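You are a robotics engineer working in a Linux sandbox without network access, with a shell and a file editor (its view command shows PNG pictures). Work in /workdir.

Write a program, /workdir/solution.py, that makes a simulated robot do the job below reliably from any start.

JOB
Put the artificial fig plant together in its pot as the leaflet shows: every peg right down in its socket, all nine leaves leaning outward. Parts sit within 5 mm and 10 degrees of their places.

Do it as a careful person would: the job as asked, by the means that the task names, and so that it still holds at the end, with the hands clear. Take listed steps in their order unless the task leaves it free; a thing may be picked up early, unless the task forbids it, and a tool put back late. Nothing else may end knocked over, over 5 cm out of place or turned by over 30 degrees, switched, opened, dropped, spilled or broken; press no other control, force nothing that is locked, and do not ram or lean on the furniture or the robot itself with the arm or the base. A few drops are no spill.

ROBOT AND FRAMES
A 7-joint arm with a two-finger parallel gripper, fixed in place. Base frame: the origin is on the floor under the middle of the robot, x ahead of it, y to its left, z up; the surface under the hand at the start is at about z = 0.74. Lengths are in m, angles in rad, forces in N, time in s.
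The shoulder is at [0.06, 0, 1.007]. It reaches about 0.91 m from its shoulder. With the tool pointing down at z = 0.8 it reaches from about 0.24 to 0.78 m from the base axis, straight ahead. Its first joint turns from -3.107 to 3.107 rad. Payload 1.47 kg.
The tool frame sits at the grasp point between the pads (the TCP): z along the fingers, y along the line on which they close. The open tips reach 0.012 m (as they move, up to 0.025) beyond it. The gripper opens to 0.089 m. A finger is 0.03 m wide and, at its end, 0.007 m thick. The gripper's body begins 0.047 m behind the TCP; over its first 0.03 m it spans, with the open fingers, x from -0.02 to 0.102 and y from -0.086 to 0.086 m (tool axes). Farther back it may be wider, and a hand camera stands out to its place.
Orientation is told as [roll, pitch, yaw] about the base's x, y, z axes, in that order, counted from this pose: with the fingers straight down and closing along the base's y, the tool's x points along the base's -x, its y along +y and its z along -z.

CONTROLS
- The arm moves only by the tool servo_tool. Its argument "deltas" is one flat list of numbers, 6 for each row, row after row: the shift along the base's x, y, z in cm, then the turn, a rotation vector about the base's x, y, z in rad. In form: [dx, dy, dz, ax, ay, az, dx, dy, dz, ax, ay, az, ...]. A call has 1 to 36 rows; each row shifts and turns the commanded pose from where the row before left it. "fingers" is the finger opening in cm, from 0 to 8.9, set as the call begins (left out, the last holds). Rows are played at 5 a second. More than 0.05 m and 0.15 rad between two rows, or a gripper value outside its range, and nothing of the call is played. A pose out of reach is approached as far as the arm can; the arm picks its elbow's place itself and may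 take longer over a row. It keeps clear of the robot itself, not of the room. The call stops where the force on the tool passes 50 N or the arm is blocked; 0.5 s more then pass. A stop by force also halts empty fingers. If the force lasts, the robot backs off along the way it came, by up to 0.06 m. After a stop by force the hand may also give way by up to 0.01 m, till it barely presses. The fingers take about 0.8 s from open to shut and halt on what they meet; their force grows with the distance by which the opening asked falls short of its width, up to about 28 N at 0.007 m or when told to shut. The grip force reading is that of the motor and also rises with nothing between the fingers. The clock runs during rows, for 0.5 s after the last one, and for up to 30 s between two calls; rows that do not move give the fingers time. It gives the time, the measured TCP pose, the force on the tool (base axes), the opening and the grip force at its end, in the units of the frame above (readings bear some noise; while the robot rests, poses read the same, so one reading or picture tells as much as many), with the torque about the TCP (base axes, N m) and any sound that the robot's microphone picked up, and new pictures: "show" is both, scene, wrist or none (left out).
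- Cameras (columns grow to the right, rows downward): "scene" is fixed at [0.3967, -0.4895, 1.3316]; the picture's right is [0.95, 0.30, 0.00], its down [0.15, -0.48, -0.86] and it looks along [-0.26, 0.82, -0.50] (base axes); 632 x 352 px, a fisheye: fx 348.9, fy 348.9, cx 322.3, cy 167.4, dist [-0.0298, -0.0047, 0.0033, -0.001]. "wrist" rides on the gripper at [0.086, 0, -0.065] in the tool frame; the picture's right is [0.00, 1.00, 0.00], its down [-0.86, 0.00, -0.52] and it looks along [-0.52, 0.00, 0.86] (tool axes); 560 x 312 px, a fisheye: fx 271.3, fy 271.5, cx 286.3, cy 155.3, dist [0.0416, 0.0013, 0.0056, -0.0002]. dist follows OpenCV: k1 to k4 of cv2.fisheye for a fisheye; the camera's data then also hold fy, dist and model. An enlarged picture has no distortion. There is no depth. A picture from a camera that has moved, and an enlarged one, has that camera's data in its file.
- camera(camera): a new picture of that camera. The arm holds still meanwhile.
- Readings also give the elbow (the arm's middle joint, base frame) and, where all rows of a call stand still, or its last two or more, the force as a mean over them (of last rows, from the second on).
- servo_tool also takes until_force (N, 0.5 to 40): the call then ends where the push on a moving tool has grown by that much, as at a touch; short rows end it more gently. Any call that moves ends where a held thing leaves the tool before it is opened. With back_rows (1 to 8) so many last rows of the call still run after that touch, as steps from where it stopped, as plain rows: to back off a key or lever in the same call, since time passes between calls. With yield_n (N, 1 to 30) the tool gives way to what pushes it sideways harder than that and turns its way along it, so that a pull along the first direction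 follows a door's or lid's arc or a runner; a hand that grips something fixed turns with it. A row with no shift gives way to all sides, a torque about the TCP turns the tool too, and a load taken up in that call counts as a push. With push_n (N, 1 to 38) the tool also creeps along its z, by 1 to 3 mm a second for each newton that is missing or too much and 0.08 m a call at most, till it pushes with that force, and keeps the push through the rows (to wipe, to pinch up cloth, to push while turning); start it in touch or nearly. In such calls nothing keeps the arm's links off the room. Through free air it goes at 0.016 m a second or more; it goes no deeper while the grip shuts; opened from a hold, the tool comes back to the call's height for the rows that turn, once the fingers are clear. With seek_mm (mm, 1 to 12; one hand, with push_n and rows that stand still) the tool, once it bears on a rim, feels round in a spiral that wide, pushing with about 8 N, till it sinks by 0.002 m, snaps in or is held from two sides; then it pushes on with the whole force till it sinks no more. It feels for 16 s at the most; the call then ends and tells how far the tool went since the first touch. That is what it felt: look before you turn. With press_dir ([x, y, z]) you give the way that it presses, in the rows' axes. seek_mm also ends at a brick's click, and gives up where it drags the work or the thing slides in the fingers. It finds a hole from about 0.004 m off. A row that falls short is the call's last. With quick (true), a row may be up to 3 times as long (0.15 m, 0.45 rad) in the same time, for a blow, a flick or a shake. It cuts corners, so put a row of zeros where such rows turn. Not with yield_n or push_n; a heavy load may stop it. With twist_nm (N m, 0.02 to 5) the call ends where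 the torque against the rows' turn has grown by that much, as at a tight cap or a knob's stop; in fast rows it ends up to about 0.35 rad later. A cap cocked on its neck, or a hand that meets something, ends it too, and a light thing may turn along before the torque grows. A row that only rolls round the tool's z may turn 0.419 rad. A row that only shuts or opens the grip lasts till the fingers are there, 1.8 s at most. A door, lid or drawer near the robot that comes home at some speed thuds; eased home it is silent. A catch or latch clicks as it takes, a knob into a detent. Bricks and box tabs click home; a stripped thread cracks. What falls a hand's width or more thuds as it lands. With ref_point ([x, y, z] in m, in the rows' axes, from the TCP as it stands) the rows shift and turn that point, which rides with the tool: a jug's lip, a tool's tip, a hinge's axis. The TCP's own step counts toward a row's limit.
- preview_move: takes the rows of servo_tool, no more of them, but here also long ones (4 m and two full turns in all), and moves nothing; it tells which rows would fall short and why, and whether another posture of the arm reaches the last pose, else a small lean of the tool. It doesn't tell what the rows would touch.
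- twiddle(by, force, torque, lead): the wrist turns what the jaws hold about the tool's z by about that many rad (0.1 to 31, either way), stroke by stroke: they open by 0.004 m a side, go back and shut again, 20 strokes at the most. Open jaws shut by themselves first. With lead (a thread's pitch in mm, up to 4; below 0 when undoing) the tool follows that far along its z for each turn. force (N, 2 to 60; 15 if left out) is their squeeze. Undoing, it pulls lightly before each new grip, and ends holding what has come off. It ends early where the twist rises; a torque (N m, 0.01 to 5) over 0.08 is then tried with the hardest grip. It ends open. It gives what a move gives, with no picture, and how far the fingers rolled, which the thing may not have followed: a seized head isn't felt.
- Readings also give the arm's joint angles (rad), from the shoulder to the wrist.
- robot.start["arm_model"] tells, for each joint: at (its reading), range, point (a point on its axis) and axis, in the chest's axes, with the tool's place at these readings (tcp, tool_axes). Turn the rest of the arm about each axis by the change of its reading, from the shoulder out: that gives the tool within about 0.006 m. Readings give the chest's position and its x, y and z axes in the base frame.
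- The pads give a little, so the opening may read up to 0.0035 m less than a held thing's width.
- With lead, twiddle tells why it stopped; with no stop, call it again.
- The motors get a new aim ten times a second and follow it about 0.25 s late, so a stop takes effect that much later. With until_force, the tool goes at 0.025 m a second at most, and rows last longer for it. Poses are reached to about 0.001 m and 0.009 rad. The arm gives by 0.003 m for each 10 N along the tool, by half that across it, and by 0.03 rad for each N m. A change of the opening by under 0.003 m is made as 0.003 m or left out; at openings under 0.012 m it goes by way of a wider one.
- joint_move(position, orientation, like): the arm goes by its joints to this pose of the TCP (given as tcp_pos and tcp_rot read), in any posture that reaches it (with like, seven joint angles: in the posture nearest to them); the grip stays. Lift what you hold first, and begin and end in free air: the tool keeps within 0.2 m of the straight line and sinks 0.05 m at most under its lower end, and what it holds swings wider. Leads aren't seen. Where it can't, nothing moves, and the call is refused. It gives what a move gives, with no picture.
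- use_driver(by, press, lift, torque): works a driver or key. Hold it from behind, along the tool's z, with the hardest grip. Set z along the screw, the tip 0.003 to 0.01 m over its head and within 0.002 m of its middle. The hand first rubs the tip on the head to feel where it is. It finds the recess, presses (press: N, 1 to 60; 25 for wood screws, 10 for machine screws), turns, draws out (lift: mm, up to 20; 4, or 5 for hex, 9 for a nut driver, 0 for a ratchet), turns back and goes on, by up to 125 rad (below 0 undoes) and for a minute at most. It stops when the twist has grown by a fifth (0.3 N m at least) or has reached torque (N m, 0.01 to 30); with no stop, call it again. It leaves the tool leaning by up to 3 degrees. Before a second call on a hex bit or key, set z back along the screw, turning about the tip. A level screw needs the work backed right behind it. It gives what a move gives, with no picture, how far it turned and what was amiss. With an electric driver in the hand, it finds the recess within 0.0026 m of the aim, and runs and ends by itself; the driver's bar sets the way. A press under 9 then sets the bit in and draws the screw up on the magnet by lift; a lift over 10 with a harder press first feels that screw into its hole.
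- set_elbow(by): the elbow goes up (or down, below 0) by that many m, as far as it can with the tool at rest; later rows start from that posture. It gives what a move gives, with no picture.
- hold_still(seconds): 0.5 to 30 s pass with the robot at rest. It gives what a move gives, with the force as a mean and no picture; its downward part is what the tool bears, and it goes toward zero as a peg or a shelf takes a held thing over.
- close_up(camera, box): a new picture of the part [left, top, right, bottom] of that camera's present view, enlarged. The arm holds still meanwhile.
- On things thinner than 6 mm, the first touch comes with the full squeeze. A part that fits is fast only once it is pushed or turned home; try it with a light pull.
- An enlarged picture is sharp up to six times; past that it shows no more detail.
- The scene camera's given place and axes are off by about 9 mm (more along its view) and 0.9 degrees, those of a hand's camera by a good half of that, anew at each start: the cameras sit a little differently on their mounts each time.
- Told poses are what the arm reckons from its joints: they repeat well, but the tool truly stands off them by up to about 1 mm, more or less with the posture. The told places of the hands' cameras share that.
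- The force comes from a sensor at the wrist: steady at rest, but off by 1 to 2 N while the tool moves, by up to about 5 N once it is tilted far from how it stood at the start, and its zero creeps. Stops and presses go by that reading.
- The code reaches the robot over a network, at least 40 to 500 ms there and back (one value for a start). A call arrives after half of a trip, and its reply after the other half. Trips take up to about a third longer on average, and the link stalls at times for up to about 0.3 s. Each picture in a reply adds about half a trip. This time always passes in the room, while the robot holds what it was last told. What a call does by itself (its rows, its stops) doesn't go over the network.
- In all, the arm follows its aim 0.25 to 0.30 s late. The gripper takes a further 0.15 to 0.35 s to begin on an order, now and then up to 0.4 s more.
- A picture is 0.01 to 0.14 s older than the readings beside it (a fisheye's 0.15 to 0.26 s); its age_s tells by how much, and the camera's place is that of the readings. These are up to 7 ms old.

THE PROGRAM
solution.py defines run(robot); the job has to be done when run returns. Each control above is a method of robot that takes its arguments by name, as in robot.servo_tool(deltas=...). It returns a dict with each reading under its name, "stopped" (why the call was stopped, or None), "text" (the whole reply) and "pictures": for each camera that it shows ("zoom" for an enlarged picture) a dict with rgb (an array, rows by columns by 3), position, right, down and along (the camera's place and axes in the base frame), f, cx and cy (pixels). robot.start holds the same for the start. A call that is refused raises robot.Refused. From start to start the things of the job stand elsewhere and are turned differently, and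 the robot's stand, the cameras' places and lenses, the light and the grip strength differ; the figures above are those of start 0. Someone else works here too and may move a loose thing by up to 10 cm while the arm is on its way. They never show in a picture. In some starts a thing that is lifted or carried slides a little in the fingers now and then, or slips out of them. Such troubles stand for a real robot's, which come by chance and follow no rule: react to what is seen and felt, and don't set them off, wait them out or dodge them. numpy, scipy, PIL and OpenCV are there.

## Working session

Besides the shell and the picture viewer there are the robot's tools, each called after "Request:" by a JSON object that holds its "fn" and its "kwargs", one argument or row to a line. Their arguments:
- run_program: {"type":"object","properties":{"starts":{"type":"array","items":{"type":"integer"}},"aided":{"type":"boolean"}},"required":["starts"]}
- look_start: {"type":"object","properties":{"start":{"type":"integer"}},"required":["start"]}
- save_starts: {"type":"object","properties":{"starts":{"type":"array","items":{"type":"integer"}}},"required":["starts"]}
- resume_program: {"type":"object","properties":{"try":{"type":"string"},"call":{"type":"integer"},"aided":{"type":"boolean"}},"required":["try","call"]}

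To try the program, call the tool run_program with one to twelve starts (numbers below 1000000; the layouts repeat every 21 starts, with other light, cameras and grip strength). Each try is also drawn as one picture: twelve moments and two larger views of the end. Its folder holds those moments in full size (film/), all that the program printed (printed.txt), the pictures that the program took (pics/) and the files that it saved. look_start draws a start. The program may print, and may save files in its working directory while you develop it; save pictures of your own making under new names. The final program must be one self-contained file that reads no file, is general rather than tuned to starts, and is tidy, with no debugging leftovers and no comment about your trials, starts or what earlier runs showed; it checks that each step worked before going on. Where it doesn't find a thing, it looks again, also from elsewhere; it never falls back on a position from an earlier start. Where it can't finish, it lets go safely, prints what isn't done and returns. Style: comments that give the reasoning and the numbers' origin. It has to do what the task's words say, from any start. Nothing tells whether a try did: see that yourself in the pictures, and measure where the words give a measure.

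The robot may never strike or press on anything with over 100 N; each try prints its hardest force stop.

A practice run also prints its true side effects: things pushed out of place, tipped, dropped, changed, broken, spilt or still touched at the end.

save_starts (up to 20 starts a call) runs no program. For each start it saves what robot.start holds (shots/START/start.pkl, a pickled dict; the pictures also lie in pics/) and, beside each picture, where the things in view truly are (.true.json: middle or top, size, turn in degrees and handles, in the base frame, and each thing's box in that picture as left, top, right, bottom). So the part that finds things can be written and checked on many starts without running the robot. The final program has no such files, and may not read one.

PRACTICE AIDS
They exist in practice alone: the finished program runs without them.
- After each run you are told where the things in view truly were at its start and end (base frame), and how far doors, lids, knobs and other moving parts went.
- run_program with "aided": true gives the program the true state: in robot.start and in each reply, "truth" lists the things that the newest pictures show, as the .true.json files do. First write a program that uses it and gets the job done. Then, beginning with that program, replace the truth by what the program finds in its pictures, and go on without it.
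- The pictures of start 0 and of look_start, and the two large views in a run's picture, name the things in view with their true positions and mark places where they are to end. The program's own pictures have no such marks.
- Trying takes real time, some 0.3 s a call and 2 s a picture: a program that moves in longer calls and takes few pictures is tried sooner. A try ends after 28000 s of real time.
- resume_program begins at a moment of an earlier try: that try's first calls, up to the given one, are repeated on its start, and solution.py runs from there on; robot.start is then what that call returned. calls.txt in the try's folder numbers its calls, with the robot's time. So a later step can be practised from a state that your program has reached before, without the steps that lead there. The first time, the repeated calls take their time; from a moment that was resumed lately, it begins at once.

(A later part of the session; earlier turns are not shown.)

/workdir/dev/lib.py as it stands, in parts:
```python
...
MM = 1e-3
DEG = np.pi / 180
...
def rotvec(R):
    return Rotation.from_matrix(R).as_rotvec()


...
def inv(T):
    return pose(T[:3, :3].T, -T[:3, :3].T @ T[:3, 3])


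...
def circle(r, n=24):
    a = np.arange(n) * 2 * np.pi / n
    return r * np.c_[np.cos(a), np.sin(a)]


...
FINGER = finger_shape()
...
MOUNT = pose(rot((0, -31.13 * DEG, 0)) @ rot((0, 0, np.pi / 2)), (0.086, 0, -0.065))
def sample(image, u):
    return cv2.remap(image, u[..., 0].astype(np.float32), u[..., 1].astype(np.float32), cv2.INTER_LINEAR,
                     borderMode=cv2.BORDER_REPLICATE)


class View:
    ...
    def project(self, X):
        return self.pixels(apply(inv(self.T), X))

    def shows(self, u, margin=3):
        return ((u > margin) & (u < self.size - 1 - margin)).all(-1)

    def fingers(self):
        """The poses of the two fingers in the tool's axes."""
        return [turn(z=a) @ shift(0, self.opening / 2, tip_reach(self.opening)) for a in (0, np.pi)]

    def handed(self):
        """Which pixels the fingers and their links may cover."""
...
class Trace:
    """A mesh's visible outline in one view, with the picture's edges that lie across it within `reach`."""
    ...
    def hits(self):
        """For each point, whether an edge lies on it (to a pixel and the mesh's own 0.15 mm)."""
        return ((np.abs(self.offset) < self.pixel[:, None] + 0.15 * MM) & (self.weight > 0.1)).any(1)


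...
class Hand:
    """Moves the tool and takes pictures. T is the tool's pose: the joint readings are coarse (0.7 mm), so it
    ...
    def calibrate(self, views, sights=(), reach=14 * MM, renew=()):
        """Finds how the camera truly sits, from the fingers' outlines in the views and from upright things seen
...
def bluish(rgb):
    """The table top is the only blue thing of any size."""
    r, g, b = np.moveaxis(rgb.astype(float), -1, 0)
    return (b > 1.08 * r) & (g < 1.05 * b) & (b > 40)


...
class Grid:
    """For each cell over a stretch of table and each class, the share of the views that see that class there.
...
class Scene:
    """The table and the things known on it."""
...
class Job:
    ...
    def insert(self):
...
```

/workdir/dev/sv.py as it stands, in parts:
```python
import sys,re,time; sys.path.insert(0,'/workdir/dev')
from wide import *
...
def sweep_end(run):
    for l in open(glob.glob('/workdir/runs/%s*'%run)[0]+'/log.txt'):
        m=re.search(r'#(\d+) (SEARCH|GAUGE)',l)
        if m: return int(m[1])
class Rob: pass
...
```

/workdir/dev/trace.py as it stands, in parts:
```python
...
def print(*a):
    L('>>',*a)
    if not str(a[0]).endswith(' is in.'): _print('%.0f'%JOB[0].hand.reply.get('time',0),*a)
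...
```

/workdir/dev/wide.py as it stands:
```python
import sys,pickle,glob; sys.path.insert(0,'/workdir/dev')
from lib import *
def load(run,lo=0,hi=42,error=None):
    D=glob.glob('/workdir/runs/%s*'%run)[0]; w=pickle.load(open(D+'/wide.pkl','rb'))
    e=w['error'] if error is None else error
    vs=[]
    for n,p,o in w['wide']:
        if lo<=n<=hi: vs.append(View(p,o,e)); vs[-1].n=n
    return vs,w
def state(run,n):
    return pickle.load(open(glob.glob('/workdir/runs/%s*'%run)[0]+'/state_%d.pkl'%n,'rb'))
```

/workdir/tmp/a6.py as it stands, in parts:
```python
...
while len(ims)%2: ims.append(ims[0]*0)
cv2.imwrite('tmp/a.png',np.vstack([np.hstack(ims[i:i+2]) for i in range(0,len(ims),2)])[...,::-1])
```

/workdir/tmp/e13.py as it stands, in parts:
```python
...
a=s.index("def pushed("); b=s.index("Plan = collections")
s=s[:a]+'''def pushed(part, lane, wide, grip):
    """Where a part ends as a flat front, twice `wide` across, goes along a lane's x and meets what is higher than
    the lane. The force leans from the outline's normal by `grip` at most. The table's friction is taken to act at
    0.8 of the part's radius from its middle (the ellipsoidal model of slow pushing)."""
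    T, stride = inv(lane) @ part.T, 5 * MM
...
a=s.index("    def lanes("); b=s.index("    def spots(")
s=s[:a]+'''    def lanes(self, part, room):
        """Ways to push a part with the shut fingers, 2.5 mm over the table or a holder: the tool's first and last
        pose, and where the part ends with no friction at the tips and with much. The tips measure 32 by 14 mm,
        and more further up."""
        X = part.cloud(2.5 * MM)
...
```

```bash
cd /workdir && dev/lg 030_start72 "things|camera|>>|GAUGE|SEARCH" 700 | head -14; python dev/sv.py 030_start72 030_start68
```

```text
 44.4 #39 SEARCH 
 294.2 #223 things pot [0.468 0.012 0.784] 0; holder [0.425 0.254 0.752] 0; large leaf [0.474 0.146 0.747] 37; large leaf [0.495 0.458 0.743] 41; large leaf [0.53 0.254 0.796] 3; medium leaf [ 0.529 -0.189 0.743] 53; small leaf [ 0.285 -0.191 0.745] 65; gravel bed [ 0.295 -0.036 0.747] 1; short trunk [0.258 0.275 0.773] 0; medium trunk [0.327 0.456 0.777] 0; long trunk [0.286 0.127 0.782] 0; bud [ 0.39 -0.267 0.76 ] 34; missing [('holder',None),('leaflet',None),('leaf',1),('leaf',1),('leaf',2),('leaf',2)]
 294.2 #223 things pot [0.468 0.012 0.784] 0; holder [0.425 0.254 0.752] 0; large leaf [0.474 0.146 0.747] 37; large leaf [0.495 0.458 0.743] 41; large leaf [0.53 0.254 0.796] 3; medium leaf [ 0.529 -0.189 0.743] 53; small leaf [ 0.285 -0.191 0.745] 65; gravel bed [ 0.295 -0.036 0.747] 1; short trunk [0.258 0.275 0.773] 0; medium trunk [0.327 0.456 0.777] 0; long trunk [0.286 0.127 0.782] 0; bud [ 0.39 -0.267 0.76 ] 34; missing [('holder',None),('leaflet',None),('leaf',1),('leaf',1),('leaf',2),('leaf',2)]
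 294.2 #223 camera [2.35,-5.19,10.35,0.04,-0.14,0.15] table 0.7400
 294.2 #223 GAUGE
 320.5 #241 camera [2.24,-5.4,9.99,0.01,-0.21,0.07] table 0.7406
 369.4 #272 >> The gravel bed is in.
 418.4 #303 >> The long trunk is in.
 506.7 #363 >> The large leaf is in.
 555.9 #396 >> The large leaf is in.
 606.7 #431 >> The large leaf is in.
 661.2 #467 >> The medium trunk is in.
 711.7 #501 >> The medium leaf is in.
 711.7 #501 SEARCH 
030_start72 10 views 14s edge [ 0.23 -0.22] [0.91 0.56] ['medium leaf [ 0.552 -0.312] MISSING', 'medium leaf [ 0.573 -0.483] MISSING', 'small leaf [ 0.402 -0.305] MISSING', 'small leaf [ 0.369 -0.407] MISSING', 'bud [ 0.273 -0.413] MISSING', 'leaflet [ 0.763 -0.178] MISSING'] weak []
030_start68 20 views 18s edge [-0.23 -0.17] [1.12 1.13] ['gravel bed [0.305 0.322] 15mm', 'long trunk [-0.054  0.586] 15mm', 'large leaf [0.347 0.562] 15mm', 'large leaf [0.192 0.75 ] 15mm', 'large leaf [0.129 0.812] 14mm', 'medium trunk [0.059 0.438] 16mm', 'medium leaf [0.604 0.337] 14mm', 'medium leaf [0.657 0.277] 14mm', 'medium leaf [0.71  0.218] 14mm', 'short trunk [0.014 0.73 ] 21mm', 'small leaf [0.443 0.26 ] 14mm', 'small leaf [0.485 0.115] 14mm', 'small leaf [0.629 0.18 ] 16mm', 'bud [0.599 0.097] 10mm', 'holder [0.117 0.675] 13mm'] weak [('pot', np.float64(0.5)), ('holder', np.float64(0.46))]
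```

```bash
cd /workdir && cat dev/wide.py; cat > tmp/a8.py <<'EOF'
import sys; sys.path.insert(0,'/workdir/dev')
from sv import *
run=sys.argv[1]; n=sweep_end(run); vs,w=load(run,0,n)
ims=[]
for v in vs:
    im=np.ascontiguousarray(v.rgb.copy()); m=bluish(v.rgb)
    cs,_=cv2.findContours(m.astype(np.uint8),cv2.RETR_LIST,cv2.CHAIN_APPROX_NONE); cv2.drawContours(im,cs,-1,(255,0,0),1)
    cv2.putText(im,'%.2f'%m.mean(),(5,20),0,0.7,(255,255,0),2); ims.append(im)
ims=ims[:12]
while len(ims)%3: ims.append(ims[0]*0)
cv2.imwrite('tmp/a.png',np.vstack([np.hstack(ims[i:i+3]) for i in range(0,len(ims),3)])[...,::-1])
EOF
python tmp/a8.py 030_start72
```

```text
import sys,pickle,glob; sys.path.insert(0,'/workdir/dev')
from lib import *
def load(run,lo=0,hi=42,error=None):
    D=glob.glob('/workdir/runs/%s*'%run)[0]; w=pickle.load(open(D+'/wide.pkl','rb'))
    e=w['error'] if error is None else error
    vs=[]
    for n,p,o in w['wide']:
        if lo<=n<=hi: vs.append(View(p,o,e)); vs[-1].n=n
    return vs,w
def state(run,n):
    return pickle.load(open(glob.glob('/workdir/runs/%s*'%run)[0]+'/state_%d.pkl'%n,'rb'))
```

View /workdir/tmp/a.png

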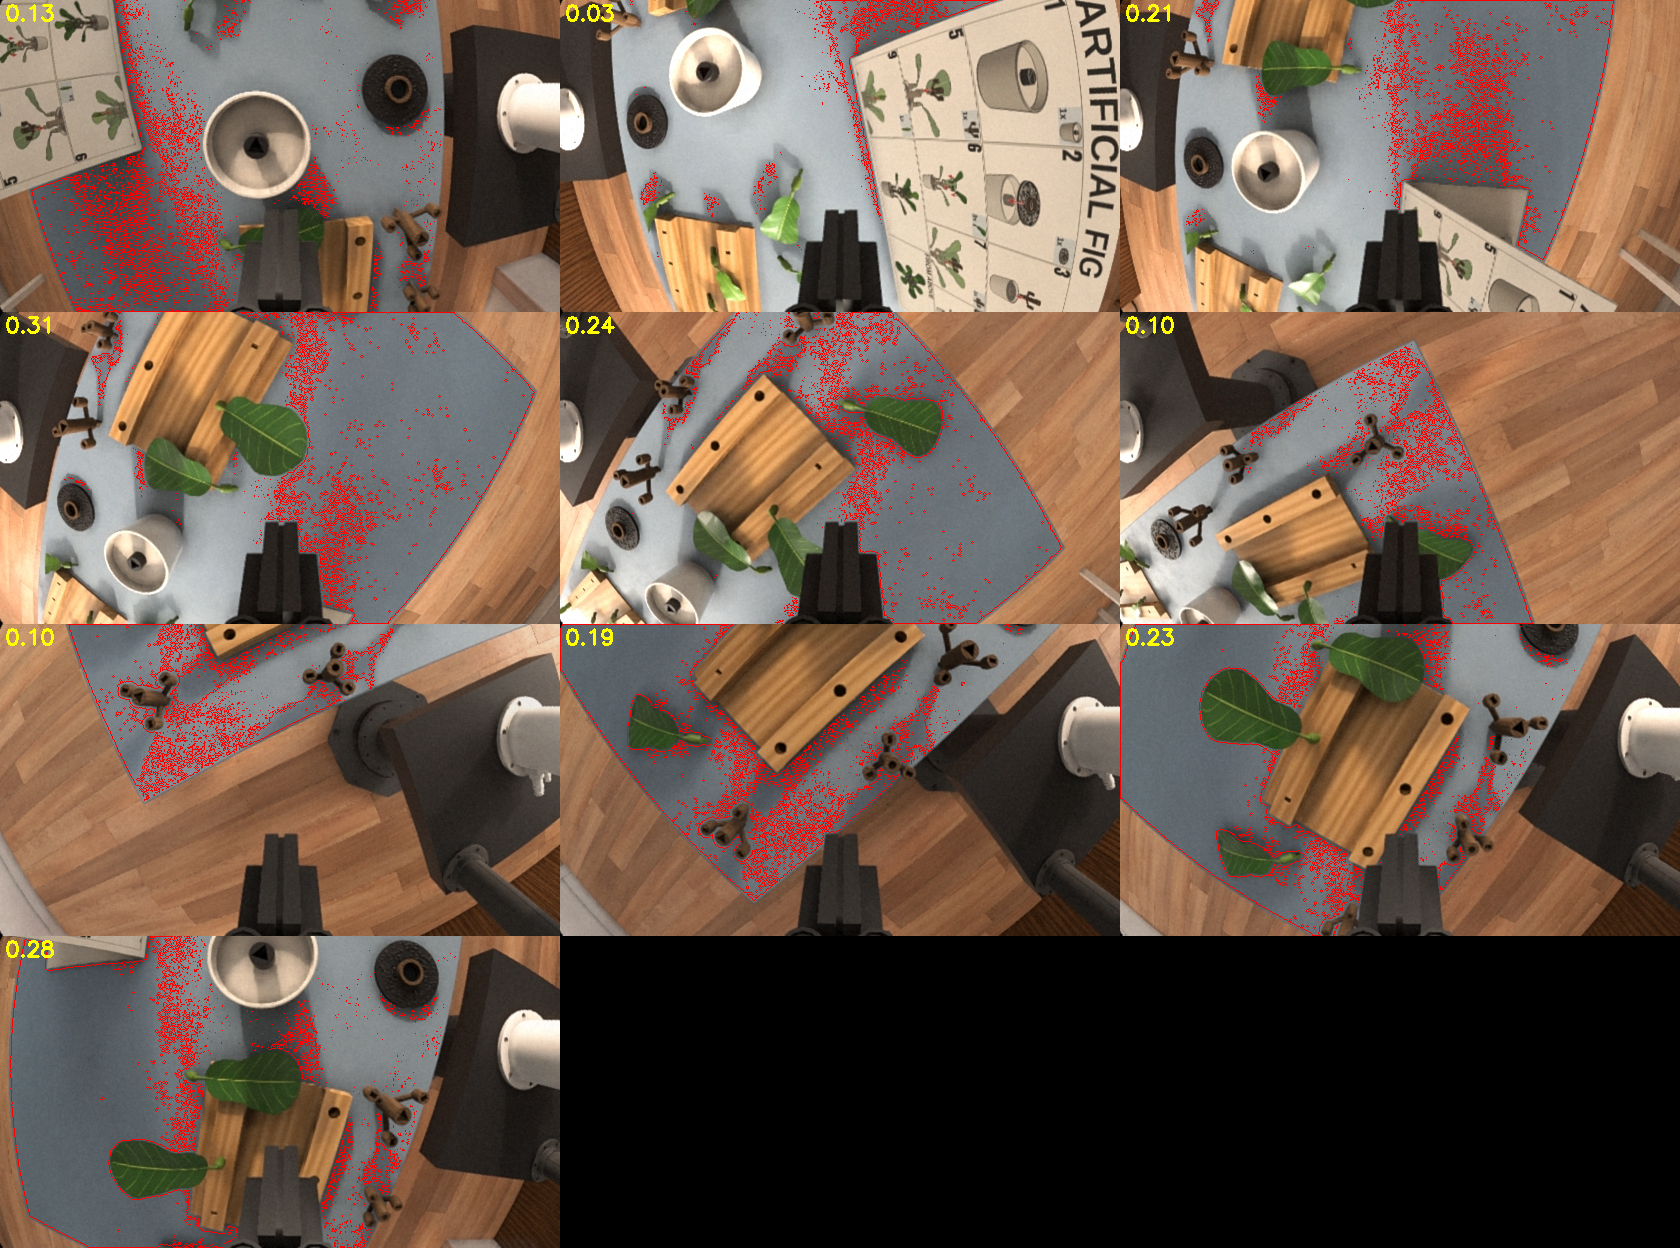

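```bash
cd /workdir && cat > tmp/a9.py <<'EOF'
import sys; sys.path.insert(0,'/workdir/dev')
from sv import *
def six(T): return np.round(np.r_[T[:3,3]/MM,rotvec(T[:3,:3])/DEG],2).tolist()
run=sys.argv[1]; n=sweep_end(run); vs,w=load(run,0,n); r=Rob(); r.start=w['start']; hand=Hand(r)
def draw(views):
    ims=[]
    for v in views:
        im=np.ascontiguousarray(cv2.resize((255*(v.rgb/255.)**0.6).astype(np.uint8),None,fx=3,fy=3,interpolation=cv2.INTER_CUBIC))
        for F in v.fingers():
            t=Trace(v,FINGER,inv(MOUNT@hand.error)@F,np.zeros((0,3,3)),0.002,500)
            for u,h in zip(t.u,t.hits()): cv2.circle(im,tuple(((u+0.5)*3-0.5).round().astype(int).tolist()),1,(255,255,0) if h else (255,0,0),-1)
        ims.append(im[420:])
    return ims
print(hand.calibrate([hand.lens]),six(hand.error))
ims=draw([hand.lens,vs[0]])
cv2.imwrite('tmp/a.png',np.vstack(ims)[...,::-1])
EOF
python tmp/a9.py 030_start68; grep -h camera runs/0[23]*/log.txt | awk '{$1="";$2="";print}' | head -80
```

```text
0.46511627906976744 [-0.19, 7.35, 4.94, 0.07, 0.01, -0.19]
  camera [0.42, 1.02, -7.24, 0.44, 0.03, 0.24] table 0.7400
  camera [-0.15, 0.39, -7.9, 0.36, 0.05, 0.0] table 0.7398
  camera [-0.64, -2.57, -7.41, -0.2, 0.0, -0.15] table 0.7400
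  camera [-0.44, -2.91, -7.84, -0.22, -0.16, -0.12] table 0.7405
  camera [6.32, -1.98, 2.78, -0.11, 0.14, -0.12] table 0.7400
  camera [6.75, -2.32, 2.5, -0.18, -0.07, -0.05] table 0.7407
  camera [4.92, 0.04, -11.93, -0.56, -0.14, -0.16] table 0.7400
  camera [4.6, -0.58, -12.33, -0.63, -0.21, -0.43] table 0.7402
  camera [-1.49, -0.32, -3.29, 0.12, -0.05, -0.4] table 0.7400
  camera [-1.6, -1.35, -4.18, -0.09, -0.08, -0.25] table 0.7406
  camera [3.49, -3.46, -7.87, -0.01, 0.43, 0.13] table 0.7400
  camera [3.71, -3.75, -8.15, -0.04, 0.3, 0.23] table 0.7405
  camera [-3.21, -1.04, -6.17, -0.1, 0.44, 0.02] table 0.7400
  camera [-3.25, -1.4, -6.23, -0.13, 0.31, 0.02] table 0.7406
  camera [-5.14, -5.38, 0.71, -0.09, -0.08, -0.26] table 0.7400
  camera [-5.06, -5.79, -0.06, -0.14, -0.23, -0.24] table 0.7403
  camera [-1.58, -1.33, -7.59, 0.07, -0.0, 0.05] table 0.7400
  camera [-1.59, -1.6, -7.8, 0.07, -0.11, 0.04] table 0.7402
  camera [3.7, -0.01, 1.08, -0.47, -0.16, 0.12] table 0.7400
  camera [3.75, -0.21, 1.16, -0.48, -0.3, 0.09] table 0.7403
  camera [-0.62, -2.65, -7.4, -0.23, -0.01, -0.14] table 0.7400
  camera [-0.41, -2.92, -7.84, -0.22, -0.17, -0.11] table 0.7402
  camera [-3.26, -1.02, -6.19, -0.08, 0.45, -0.04] table 0.7400
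  camera [-3.26, -1.38, -6.25, -0.12, 0.31, 0.01] table 0.7404
  camera [-5.13, -5.36, 0.71, -0.08, -0.08, -0.27] table 0.7400
  camera [-5.23, -5.85, -0.02, -0.17, -0.14, -0.24] table 0.7403
  camera [-4.99, -0.35, -4.76, 0.21, 0.33, -0.42] table 0.7400
  camera [-5.0, -0.97, -4.9, 0.09, 0.23, -0.33] table 0.7399
  camera [-3.49, 2.31, -0.0, -0.04, 0.17, 0.19] table 0.7400
  camera [-3.49, 2.31, -0.0, -0.04, 0.17, 0.19] table 0.7400
  camera [-3.69, 1.65, -0.39, -0.17, 0.07, 0.14] table 0.7405
  camera [-6.82, 1.95, 8.43, -0.07, 0.43, 0.16] table 0.7400
  camera [-6.83, 1.37, 8.08, -0.21, 0.32, 0.22] table 0.7407
  camera [-1.96, -4.5, 7.14, 0.5, 0.05, -0.06] table 0.7400
  camera [-2.09, -4.82, 6.55, 0.45, -0.07, -0.19] table 0.7402
  camera [-1.79, 6.01, -3.82, -0.81, -0.33, -0.57] table 0.7400
  camera [-1.6, 5.08, -4.25, -1.07, -0.51, -0.46] table 0.7407
  camera [4.73, 0.98, -2.56, -0.37, -0.04, 0.16] table 0.7400
  camera [4.71, 0.67, -2.65, -0.38, -0.13, 0.09] table 0.7397
  camera [7.6, 2.67, -3.26, -0.09, 0.2, -0.18] table 0.7400
  camera [7.67, 2.37, -3.67, -0.12, 0.15, -0.04] table 0.7405
  camera [2.16, -0.46, -5.53, -0.17, 0.15, -0.15] table 0.7400
  camera [2.18, -0.78, -5.8, -0.19, 0.1, -0.05] table 0.7399
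  camera [-0.62, -2.63, -7.39, -0.23, -0.01, -0.12] table 0.7400
  camera [-0.46, -2.98, -7.81, -0.25, -0.15, -0.11] table 0.7404
  camera [-3.22, -1.05, -6.18, -0.1, 0.44, 0.0] table 0.7400
  camera [-3.2, -1.46, -6.22, -0.17, 0.28, 0.01] table 0.7406
  camera [3.98, 2.61, -0.72, 0.23, 0.15, 0.43] table 0.7400
  camera [4.14, 2.27, -0.86, 0.17, -0.01, 0.45] table 0.7402
  camera [-3.55, 2.22, 0.01, -0.07, 0.18, 0.16] table 0.7400
  camera [-3.81, 1.67, -0.37, -0.16, 0.13, 0.12] table 0.7397
  camera [-6.84, 1.81, 8.39, -0.1, 0.42, 0.19] table 0.7400
  camera [-6.9, 1.35, 8.12, -0.22, 0.37, 0.23] table 0.7406
  camera [-1.78, 6.0, -3.84, -0.8, -0.35, -0.58] table 0.7400
  camera [-1.63, 5.1, -4.29, -1.05, -0.5, -0.46] table 0.7408
  camera [1.55, 1.9, 12.36, -0.19, 0.58, 0.09] table 0.7400
  camera [1.65, 1.62, 12.04, -0.26, 0.46, 0.1] table 0.7404
  camera [4.47, 1.33, 6.92, -0.49, 0.63, 0.31] table 0.7400
  camera [4.53, 1.12, 6.75, -0.5, 0.52, 0.31] table 0.7401
  camera [3.9, 4.26, 3.63, 0.35, 0.95, -0.03] table 0.7400
  camera [3.98, 3.95, 3.61, 0.25, 0.84, 0.02] table 0.7413
  camera [-0.58, 7.01, 5.82, 0.33, 0.07, -0.46] table 0.7400
  camera [-0.58, 7.01, 5.82, 0.33, 0.07, -0.46] table 0.7400
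  camera [-0.85, 3.79, 10.88, 0.38, 0.14, -0.46] table 0.7485
  camera [0.53, 3.17, 3.27, 0.2, -0.24, -0.66] table 0.7400
  camera [0.52, 2.83, 2.86, 0.17, -0.32, -0.65] table 0.7401
  camera [2.35, -5.19, 10.35, 0.04, -0.14, 0.15] table 0.7400
  camera [2.24, -5.4, 9.99, 0.01, -0.21, 0.07] table 0.7406
  camera [1.12, -2.39, -5.57, -0.03, -0.08, -0.17] table 0.7400
  camera [0.66, -2.72, -6.1, -0.04, -0.06, -0.03] table 0.7395
  camera [0.19, 1.4, 6.63, -0.44, 0.62, -0.12] table 0.7400
  camera [0.27, 0.88, 6.09, -0.56, 0.52, -0.01] table 0.7407
  camera [1.39, 2.09, 1.78, 0.01, 0.22, -0.11] table 0.7400
  camera [1.36, 1.67, 1.47, -0.05, 0.12, -0.19] table 0.7402
  camera [-2.78, 1.14, 0.7, 0.55, -0.24, 0.34] table 0.7400
  camera [-3.37, 0.32, -0.08, 0.4, -0.22, 0.27] table 0.7405
  camera [-3.02, -8.26, 4.17, -0.16, 0.27, -0.04] table 0.7400
  camera [-2.93, -8.52, 3.66, -0.17, 0.15, 0.08] table 0.7403
  camera [5.32, -3.1, -1.43, -0.24, 0.33, 0.33] table 0.7400
  camera [5.38, -3.46, -1.74, -0.24, 0.18, 0.26] table 0.7403
```

View /workdir/tmp/a.png

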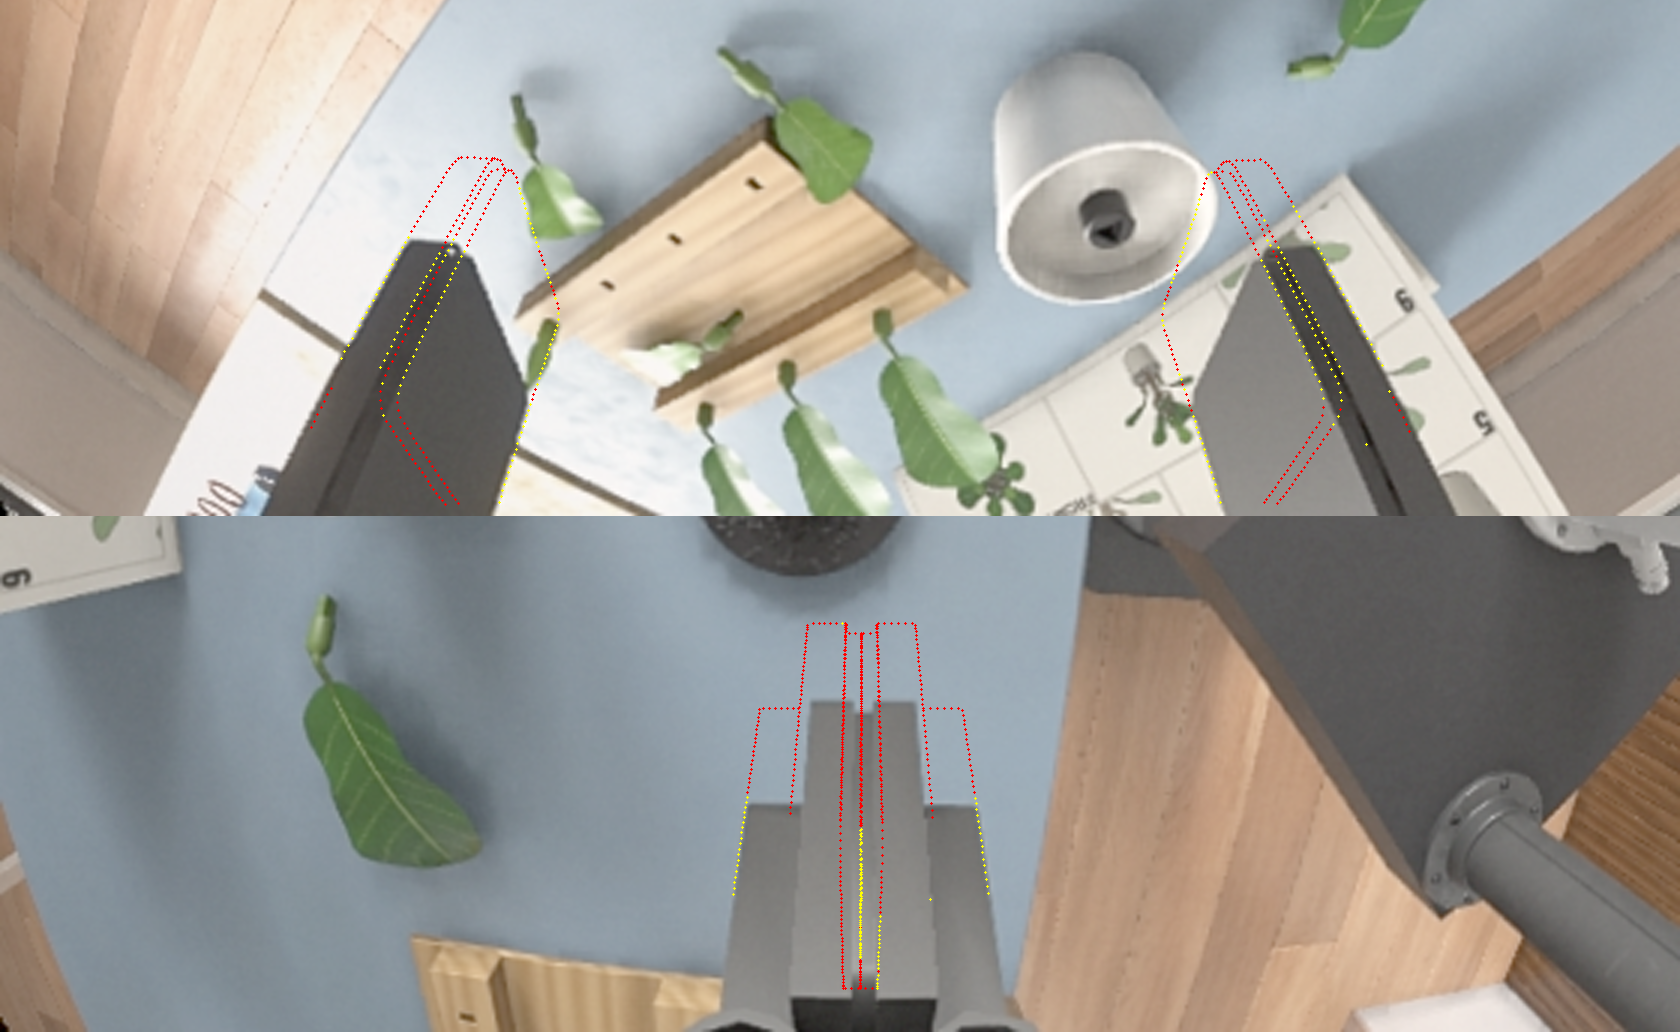

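```bash
cd /workdir && dev/lg 030_start66 "TAKE|PINCH|PARK|LET_GO|>>|SEARCH|PUSH|truth (short|medium pl)|REFUSED|PREVIEW" 170 | sed -n 1,110p
```

```text
 0.0 #1 truth medium plastic leaf [0.53,0.406,0.747] 54
 0.0 #1 truth medium plastic leaf [0.584,0.319,0.8] 4
 0.0 #1 truth medium plastic leaf [0.749,0.129,0.744] 52
 0.0 #1 truth short trunk piece [0.299,0.444,0.764] 65
 75.0 #57 REFUSED joint_move it found no way there; nothing moved {'position': [-0.2640439500946494,0.3508554518549101,1.0204016017592055],'orientation': [0.0473018660357
 75.0 #58 REFUSED joint_move it found no way there; nothing moved {'position': [-0.20862529755872894,0.39489822322600665,1.0203989830591127],'orientation': [0.04729831162
 75.0 #59 REFUSED joint_move it found no way there; nothing moved {'position': [-0.1473065693538892,0.430263779686244,1.0203971455780116],'orientation': [0.04729550381742
 128.9 #83 TAKE gravel bed [0.238 0.337 0.739] tilt 1 True
 148.0 #96 PINCH gravel bed [0.237 0.337 0.741] tilt 0 spin 20 pitch -0
 176.0 #110 LET_GO 0.04410000000000001
 181.6 #113 >> The gravel bed is in.
 181.6 #113 TAKE long trunk [0.131 0.417 0.759] tilt 0 True
 203.7 #125 PINCH long trunk [0.131 0.417 0.759] tilt 0 spin 60 pitch -0
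 227.9 #139 LET_GO 0.028560000000000002
 233.6 #142 >> The long trunk is in.
 233.6 #142 TAKE small leaf [0.574 0.202 0.753] tilt 64 False
 265.9 #159 PINCH small leaf [0.575 0.202 0.754] tilt 64 spin 180 pitch -72
 270.9 #162 PARK
 284.0 #169 LET_GO 0.0203
 288.7 #172 TAKE medium leaf [0.502 0.366 0.755] tilt 54 False
 316.3 #190 PINCH medium leaf [0.502 0.366 0.756] tilt 54 spin 168 pitch -48
 318.6 #192 truth medium plastic leaf [0.53,0.407,0.792] 54
 321.1 #193 PARK
 321.1 #194 truth medium plastic leaf [0.53,0.406,0.925] 54
 324.0 #195 truth medium plastic leaf [0.548,0.188,0.938] 50
 326.4 #196 truth medium plastic leaf [0.434,0.045,0.926] 52
 328.9 #198 truth medium plastic leaf [0.434,0.044,0.79] 52
 331.6 #200 truth medium plastic leaf [0.434,0.044,0.75] 52
 334.9 #201 truth medium plastic leaf [0.435,0.044,0.744] 53
 337.4 #201 LET_GO 0.0203
 337.4 #202 truth medium plastic leaf [0.433,0.044,0.732] 64
 342.1 #204 TAKE small leaf [0.376 0.191 0.751] tilt 62 False
 368.3 #219 PINCH small leaf [0.376 0.192 0.75 ] tilt 61 spin 180 pitch -72
 372.6 #222 PARK
 392.0 #230 LET_GO 0.0203
 396.8 #233 TAKE large leaf [0.427 0.601 0.751] tilt 41 False
 420.4 #247 PINCH large leaf [0.426 0.601 0.753] tilt 41 spin 180 pitch -48
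 425.6 #250 PARK
 440.7 #258 LET_GO 0.0203
 445.5 #261 TAKE medium trunk [0.246 0.509 0.75 ] tilt 66 False
 466.2 #274 PINCH medium trunk [0.247 0.51 0.751] tilt 65 spin 60 pitch 60
 471.3 #277 PARK
 488.0 #285 LET_GO 0.030100000000000002
 492.8 #288 TAKE short trunk [0.292 0.453 0.751] tilt 66 False
 512.4 #301 truth short trunk piece [0.302,0.44,0.765] 75
 520.3 #305 PINCH short trunk [0.292 0.452 0.752] tilt 65 spin 120 pitch 80
 522.1 #307 truth short trunk piece [0.302,0.441,0.81] 70
 524.7 #308 PARK
 524.7 #309 truth short trunk piece [0.268,0.39,0.874] 70
 534.3 #310 truth short trunk piece [0.104,0.455,0.873] 84
 537.1 #311 truth short trunk piece [-0.073,0.451,0.873] 90
 539.9 #313 truth short trunk piece [-0.073,0.45,0.812] 90
 542.4 #315 truth short trunk piece [-0.073,0.45,0.772] 90
 545.8 #316 truth short trunk piece [-0.074,0.45,0.765] 90
 548.1 #316 LET_GO 0.02868
 548.1 #317 truth short trunk piece [-0.143,0.096,0.067] 91
 549.8 #318 truth short trunk piece [-0.151,0.095,0.063] 90
 553.0 #319 >> Setback: the short trunk did not stay as it was put down.
 553.0 #319 SEARCH 
 583.7 #340 PUSH short trunk [0.216 0.572 0.753] tilt 84
 598.7 #346 >> Setback: not where it was: short trunk.
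 598.7 #346 SEARCH 
 627.1 #366 TAKE large leaf [-0. 0.511 0.753] tilt 41 True
 654.6 #379 PINCH large leaf [0. 0.51 0.753] tilt 41 spin -0 pitch 20
 678.8 #393 LET_GO 0.0173
 684.3 #396 >> The large leaf is in.
 684.3 #396 TAKE large leaf [0.154 0.659 0.766] tilt 4 False
 705.5 #409 PINCH large leaf [0.155 0.659 0.766] tilt 3 spin -144 pitch -12
 710.4 #412 PARK
 723.6 #419 LET_GO 0.0203
 728.4 #422 TAKE large leaf [0.001 0.53 0.753] tilt 41 True
 749.6 #435 PINCH large leaf [0.001 0.53 0.753] tilt 41 spin -0 pitch 20
 779.7 #452 LET_GO 0.0173
 785.1 #455 >> The large leaf is in.
 785.1 #455 TAKE large leaf [0.113 0.783 0.751] tilt 43 False
 806.4 #469 PINCH large leaf [0.114 0.782 0.753] tilt 43 spin 132 pitch -36
 811.6 #472 PARK
 829.5 #481 LET_GO 0.0203
 834.3 #484 TAKE large leaf [-0.02 0.53 0.753] tilt 41 True
 853.7 #497 PINCH large leaf [-0.019 0.529 0.753] tilt 41 spin -0 pitch 20
 885.1 #512 LET_GO 0.0173
 891.0 #515 >> The large leaf is in.
 891.0 #515 TAKE medium trunk [0.06 0.45 0.751] tilt 65 True
 896.0 #517 REFUSED joint_move it found no way there; nothing moved {'position': [-0.06748014738299382,0.46925465302309244,1.0300982896343356],'orientation': [-0.00291711
 898.9 #518 REFUSED joint_move it found no way there; nothing moved {'position': [0.012220207318598493,0.33051854652564666,0.8530247104892983],'orientation': [-0.00291711
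 898.9 #519 PREVIEW would fall short: row 1 (row 1: the arm would meet the robot's body; short by 0.079 m and 0.105 rad; another posture of the arm reaches the last pose)
 898.9 #519 REFUSED joint_move it found no way there; nothing moved {'position': [-0.022651991342314888,0.3336634991238356,0.8939397325925423],'orientation': [-0.00291711
 923.2 #533 PINCH medium trunk [0.061 0.45 0.751] tilt 65 spin -120 pitch -30
 952.6 #549 LET_GO 0.027100000000000003
 958.1 #552 >> The medium trunk is in.
 958.1 #552 TAKE medium leaf [0.561 0.289 0.765] tilt 3 True
 988.7 #570 PINCH medium leaf [0.561 0.289 0.766] tilt 3 spin -0 pitch 15
 990.4 #572 truth medium plastic leaf [0.584,0.321,0.845] 4
 992.9 #574 truth medium plastic leaf [0.584,0.321,1.036] 4
 995.9 #575 truth medium plastic leaf [0.317,0.432,1.037] 1
 998.9 #577 truth medium plastic leaf [0.317,0.432,1.017] 1
1001.1 #579 truth medium plastic leaf [0.316,0.43,0.993] 0
1004.4 #581 truth medium plastic leaf [0.317,0.43,0.985] 0
1007.2 #583 truth medium plastic leaf [0.316,0.431,0.967] 0
1012.7 #584 LET_GO 0.0173
1018.2 #587 >> The medium leaf is in.
1018.2 #587 TAKE medium leaf [0.458 0.088 0.75 ] tilt 64 True
1040.3 #601 PINCH medium leaf [0.459 0.089 0.75 ] tilt 63 spin -0 pitch 25
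1042.9 #603 truth medium plastic leaf [0.433,0.044,0.777] 64
1045.5 #605 truth medium plastic leaf [0.433,0.044,0.851] 64
1047.7 #606 truth medium plastic leaf [0.442,0.205,0.919] 55
1049.6 #607 truth medium plastic leaf [0.422,0.287,0.977] 31
1051.4 #608 truth medium plastic leaf [0.404,0.36,1.073] 1
1055.3 #612 truth medium plastic leaf [0.406,0.358,0.994] 1
1060.8 #614 truth medium plastic leaf [0.405,0.358,0.986] 1
```

```bash
cd /workdir && dev/lg 030_start78 "TAKE|PINCH|PARK|LET_GO|>>|SEARCH|PUSH|REVIEW|truth (small|large)|REFUSED|PREVIEW" 170 | sed -n 1,130p | cut -c1-140
```

```text
 0.0 #1 truth large plastic leaf [0.511,0.556,0.744] 41
 0.0 #1 truth large plastic leaf [0.288,0.554,0.797] 4
 0.0 #1 truth large plastic leaf [0.289,0.711,0.744] 41
 0.0 #1 truth small plastic leaf [0.517,0.042,0.744] 61
 0.0 #1 truth small plastic leaf [0.614,-0.079,0.744] 61
 0.0 #1 truth small plastic leaf [0.656,0.053,0.759] 63
 57.0 #48 REFUSED joint_move it found no way there; nothing moved {'position': [-0.16230431982277205,0.4214546743655532,1.0222610987215988],
 121.5 #90 TAKE gravel bed [0.428 0.223 0.739] tilt 1 True
 133.7 #101 PINCH gravel bed [0.428 0.223 0.741] tilt 0 spin -20 pitch -0
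 160.7 #120 LET_GO 0.04410000000000001
 165.8 #123 >> The gravel bed is in.
 165.8 #123 TAKE long trunk [0.263 0.407 0.763] tilt 0 True
 186.3 #139 PINCH long trunk [0.263 0.407 0.765] tilt 0 spin 60 pitch -0
 213.4 #156 LET_GO 0.028560000000000002
 218.4 #159 >> The long trunk is in.
 218.4 #159 TAKE small leaf [0.678 0.086 0.764] tilt 63 False
 244.5 #172 PINCH small leaf [0.678 0.086 0.766] tilt 63 spin -0 pitch 72
 246.5 #174 truth small plastic leaf [0.657,0.053,0.804] 63
 248.8 #175 PARK
 248.8 #176 truth small plastic leaf [0.656,0.053,0.858] 63
 253.7 #177 truth small plastic leaf [0.71,-0.125,0.86] 62
 255.1 #179 truth small plastic leaf [0.709,-0.124,0.789] 62
 257.1 #181 truth small plastic leaf [0.708,-0.124,0.75] 62
 260.0 #182 truth small plastic leaf [0.709,-0.124,0.745] 61
 262.2 #182 LET_GO 0.0203
 266.5 #185 TAKE medium leaf [0.639 0.23 0.765] tilt 4 False
 293.0 #203 PINCH medium leaf [0.639 0.229 0.766] tilt 4 spin -0 pitch 12
 297.4 #206 PARK
 312.2 #215 LET_GO 0.0203
 316.6 #218 TAKE large leaf [0.547 0.502 0.753] tilt 41 True
 338.0 #235 PINCH large leaf [0.547 0.502 0.753] tilt 40 spin -10 pitch 20
 339.4 #237 truth large plastic leaf [0.511,0.556,0.789] 41
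 341.8 #239 truth large plastic leaf [0.511,0.556,0.854] 41
 343.8 #240 truth large plastic leaf [0.556,0.387,0.915] 29
 347.1 #241 truth large plastic leaf [0.645,0.355,0.96] 1
 352.1 #245 truth large plastic leaf [0.644,0.356,0.936] 0
 355.1 #247 truth large plastic leaf [0.643,0.355,0.929] 0
 357.4 #249 truth large plastic leaf [0.645,0.355,0.911] 0
 362.8 #250 LET_GO 0.0173
 362.8 #251 truth large plastic leaf [0.649,0.355,0.906] 5
 367.8 #253 >> The large leaf is in.
 367.8 #253 TAKE small leaf [0.494 0.073 0.749] tilt 61 False
 384.4 #268 PINCH small leaf [0.494 0.073 0.75 ] tilt 61 spin -0 pitch 60
 386.3 #270 truth small plastic leaf [0.518,0.042,0.789] 61
 388.7 #271 PARK
 388.7 #273 truth small plastic leaf [0.529,0.016,0.79] 62
 396.7 #275 truth small plastic leaf [0.529,0.016,0.751] 62
 399.5 #276 truth small plastic leaf [0.529,0.015,0.745] 61
 401.7 #276 LET_GO 0.0203
 406.0 #279 TAKE large leaf [0.247 0.519 0.765] tilt 3 True
 424.9 #294 PINCH large leaf [0.247 0.518 0.766] tilt 3 spin -0 pitch 10
 426.7 #296 truth large plastic leaf [0.289,0.555,0.842] 4
 429.2 #298 truth large plastic leaf [0.305,0.507,0.758] 54
 432.1 #298 >> Setback: the large leaf slipped out of the fingers.
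 432.1 #298 REVIEW
 433.8 #299 >> Setback: the arm stopped short.
 433.8 #299 REVIEW
 448.7 #310 SEARCH 
 473.8 #332 TAKE large leaf [0.246 0.502 0.777] tilt 54 True
 488.5 #344 PINCH large leaf [0.245 0.502 0.778] tilt 54 spin -0 pitch 25
 490.6 #346 truth large plastic leaf [0.305,0.508,0.803] 54
 493.1 #348 truth large plastic leaf [0.376,0.428,0.897] 43
 497.1 #349 truth large plastic leaf [0.523,0.439,1.01] 2
 502.1 #353 truth large plastic leaf [0.52,0.439,0.937] 2
 506.9 #355 truth large plastic leaf [0.52,0.439,0.93] 2
 509.2 #357 truth large plastic leaf [0.519,0.44,0.912] 3
 514.5 #358 LET_GO 0.0173
 514.5 #359 truth large plastic leaf [0.648,0.359,0.907] 4
 514.5 #359 truth large plastic leaf [0.518,0.444,0.908] 4
 519.3 #361 >> The large leaf is in.
 519.3 #361 TAKE large leaf [0.251 0.663 0.752] tilt 41 False
 543.7 #376 PINCH large leaf [0.251 0.662 0.753] tilt 41 spin 180 pitch -36
 545.6 #378 truth large plastic leaf [0.29,0.711,0.789] 41
 548.0 #379 PARK
 548.0 #380 truth large plastic leaf [0.275,0.681,0.789] 41
 557.3 #384 truth large plastic leaf [0.275,0.681,0.748] 44
 560.1 #385 truth large plastic leaf [0.274,0.681,0.744] 41
 562.3 #385 LET_GO 0.0203
 567.0 #388 TAKE large leaf [0.33 0.65 0.753] tilt 41 True
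 587.8 #403 PINCH large leaf [0.33 0.65 0.753] tilt 40 spin -10 pitch 15
 591.6 #407 truth large plastic leaf [0.247,0.627,0.992] 41
 594.1 #408 truth large plastic leaf [0.367,0.444,1.007] 30
 596.2 #409 truth large plastic leaf [0.458,0.258,1.034] 2
 598.4 #411 truth large plastic leaf [0.51,0.29,0.961] 2
 600.7 #413 truth large plastic leaf [0.513,0.289,0.94] 2
 603.6 #415 truth large plastic leaf [0.514,0.288,0.933] 2
 605.8 #417 truth large plastic leaf [0.514,0.289,0.929] 4
 608.7 #419 truth large plastic leaf [0.512,0.284,0.929] 2
 615.4 #425 truth large plastic leaf [0.512,0.286,0.925] 3
 625.3 #433 truth large plastic leaf [0.513,0.44,0.909] 2
 628.3 #435 truth large plastic leaf [0.515,0.282,0.931] 4
 632.6 #439 truth large plastic leaf [0.514,0.285,0.914] 3
 637.4 #440 LET_GO 0.0173
 637.4 #441 truth large plastic leaf [0.508,0.284,0.909] 3
 640.9 #443 >> The large leaf is in.
 640.9 #443 TAKE medium trunk [0.353 0.322 0.759] tilt 0 True
 659.6 #455 >> Setback: the medium trunk has moved.
 659.6 #455 SEARCH 
 686.4 #475 TAKE medium trunk [0.432 0.205 0.75 ] tilt 64 True
 704.4 #488 PINCH medium trunk [0.433 0.205 0.751] tilt 65 spin -140 pitch -30
 734.3 #507 LET_GO 0.027100000000000003
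 739.2 #510 >> The medium trunk is in.
 739.2 #510 TAKE medium leaf [0.703 0.181 0.765] tilt 4 True
 754.7 #523 PINCH medium leaf [0.703 0.181 0.766] tilt 3 spin -0 pitch 15
 762.0 #527 REFUSED joint_move it found no way there; nothing moved {'position': [0.5670602794810073,0.34058619636421583,1.0304796436472803]
 762.0 #527 >> Setback: no free way for the hand.
 776.5 #537 LET_GO 0.0173
 781.4 #540 >> The medium leaf is in.
 781.4 #540 TAKE medium leaf [0.767 0.133 0.765] tilt 3 True
 796.5 #553 PINCH medium leaf [0.767 0.133 0.766] tilt 3 spin -0 pitch 15
 803.8 #557 REFUSED joint_move it found no way there; nothing moved {'position': [0.5693450209565044,0.34830280647861134,1.0617843103647635]
 806.1 #558 REFUSED joint_move it found no way there; nothing moved {'position': [0.5686103474935188,0.346226552021571,1.0304796436472803],'
 806.1 #558 >> Setback: no free way for the hand.
 822.9 #568 LET_GO 0.0173
 827.8 #571 >> The medium leaf is in.
 827.8 #571 TAKE medium leaf [0.132 0.651 0.752] tilt 52 True
 844.4 #585 PINCH medium leaf [0.131 0.651 0.751] tilt 52 spin -0 pitch 25
 871.6 #600 LET_GO 0.0173
 876.5 #603 >> The medium leaf is in.
 876.5 #603 TAKE short trunk [0.134 0.568 0.764] tilt 1 True
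 902.7 #621 PINCH short trunk [0.134 0.568 0.765] tilt 0 spin 40 pitch -0
 927.6 #636 LET_GO 0.02568
 932.5 #639 >> The short trunk is in.
 932.5 #639 TAKE small leaf [0.51 0.049 0.75 ] tilt 61 True
 950.6 #653 PINCH small leaf [0.51 0.05 0.75] tilt 61 spin -0 pitch 25
 955.0 #657 truth small plastic leaf [0.528,0.015,1.123] 61
 958.2 #658 truth small plastic leaf [0.599,0.142,1.1] 31
 959.7 #659 truth small plastic leaf [0.605,0.358,1.154] 0
 961.2 #661 truth small plastic leaf [0.605,0.358,1.072] 0
 963.3 #663 truth small plastic leaf [0.604,0.358,1.036] 0
```

```bash
cd /workdir && python dev/sv.py 030_start66 030_start78 030_start76 030_start68; cat > tmp/a10.py <<'EOF'
import sys; sys.path.insert(0,'/workdir/dev')
from sv import *
ims=[]
for run in sys.argv[1:]:
    n=sweep_end(run); vs,w=load(run,0,n); sc=Scene(vs,0.74)
    grid=Grid(vs,sc.white,['table'],[],(-1.25,-1.25,0.74),(1.25,1.25,0.741),0.01,0.74)
    # mosaic
    g=np.stack(np.meshgrid(np.arange(500),np.arange(500)),-1)*0.005-1.25; acc=np.zeros((500,500,3)); ws=np.zeros((500,500,1))
    for v in vs:
        u=v.project(np.dstack([g,np.full((500,500),0.74)])); ok=v.shows(u)&(sample(v.handed().astype(np.float32),u)<0.5)
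        wt=(ok/((((g-v.T[:2,3])**2).sum(2)+0.12)**4))[...,None]; acc+=wt*sample(v.rgb,u); ws+=wt
    im=np.ascontiguousarray((acc/(ws+1e-9)).astype(np.uint8)); sh=cv2.cvtColor(cv2.resize((grid.share['table'][0]*255).astype(np.uint8),(500,500)),cv2.COLOR_GRAY2RGB)
    for x in (im,sh): cv2.polylines(x,[((sc.edge+1.25)/0.005).astype(np.int32)],True,(255,0,0),1)
    ims.append(np.vstack([im[::-1][:400,150:],sh[::-1][:400,150:]]))
cv2.imwrite('tmp/a.png',np.hstack(ims)[...,::-1])
EOF
python tmp/a10.py 030_start66 030_start78 030_start76 030_start68 030_start72
```

```text
030_start66 20 views 16s edge [-0.24 -0.17] [1.11 1.14] ['long trunk [0.123 0.415] 14mm'] weak []
030_start78 20 views 13s edge [-0.13 -0.27] [1.13 1.08] ['long trunk [0.267 0.415] 16mm', 'medium trunk [0.344 0.321] 15mm'] weak [('holder', np.float64(0.64))]
030_start76 22 views 17s edge [-0.13 -0.27] [1.2  1.07] [] weak []
030_start68 20 views 18s edge [-0.23 -0.17] [1.12 1.13] ['gravel bed [0.305 0.322] 15mm', 'long trunk [-0.054  0.586] 15mm', 'large leaf [0.347 0.562] 15mm', 'large leaf [0.192 0.75 ] 15mm', 'large leaf [0.129 0.812] 14mm', 'medium trunk [0.059 0.438] 16mm', 'medium leaf [0.604 0.337] 14mm', 'medium leaf [0.657 0.277] 14mm', 'medium leaf [0.71  0.218] 14mm', 'short trunk [0.014 0.73 ] 21mm', 'small leaf [0.443 0.26 ] 14mm', 'small leaf [0.485 0.115] 14mm', 'small leaf [0.629 0.18 ] 16mm', 'bud [0.599 0.097] 10mm', 'holder [0.117 0.675] 13mm'] weak [('pot', np.float64(0.5)), ('holder', np.float64(0.46))]
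```

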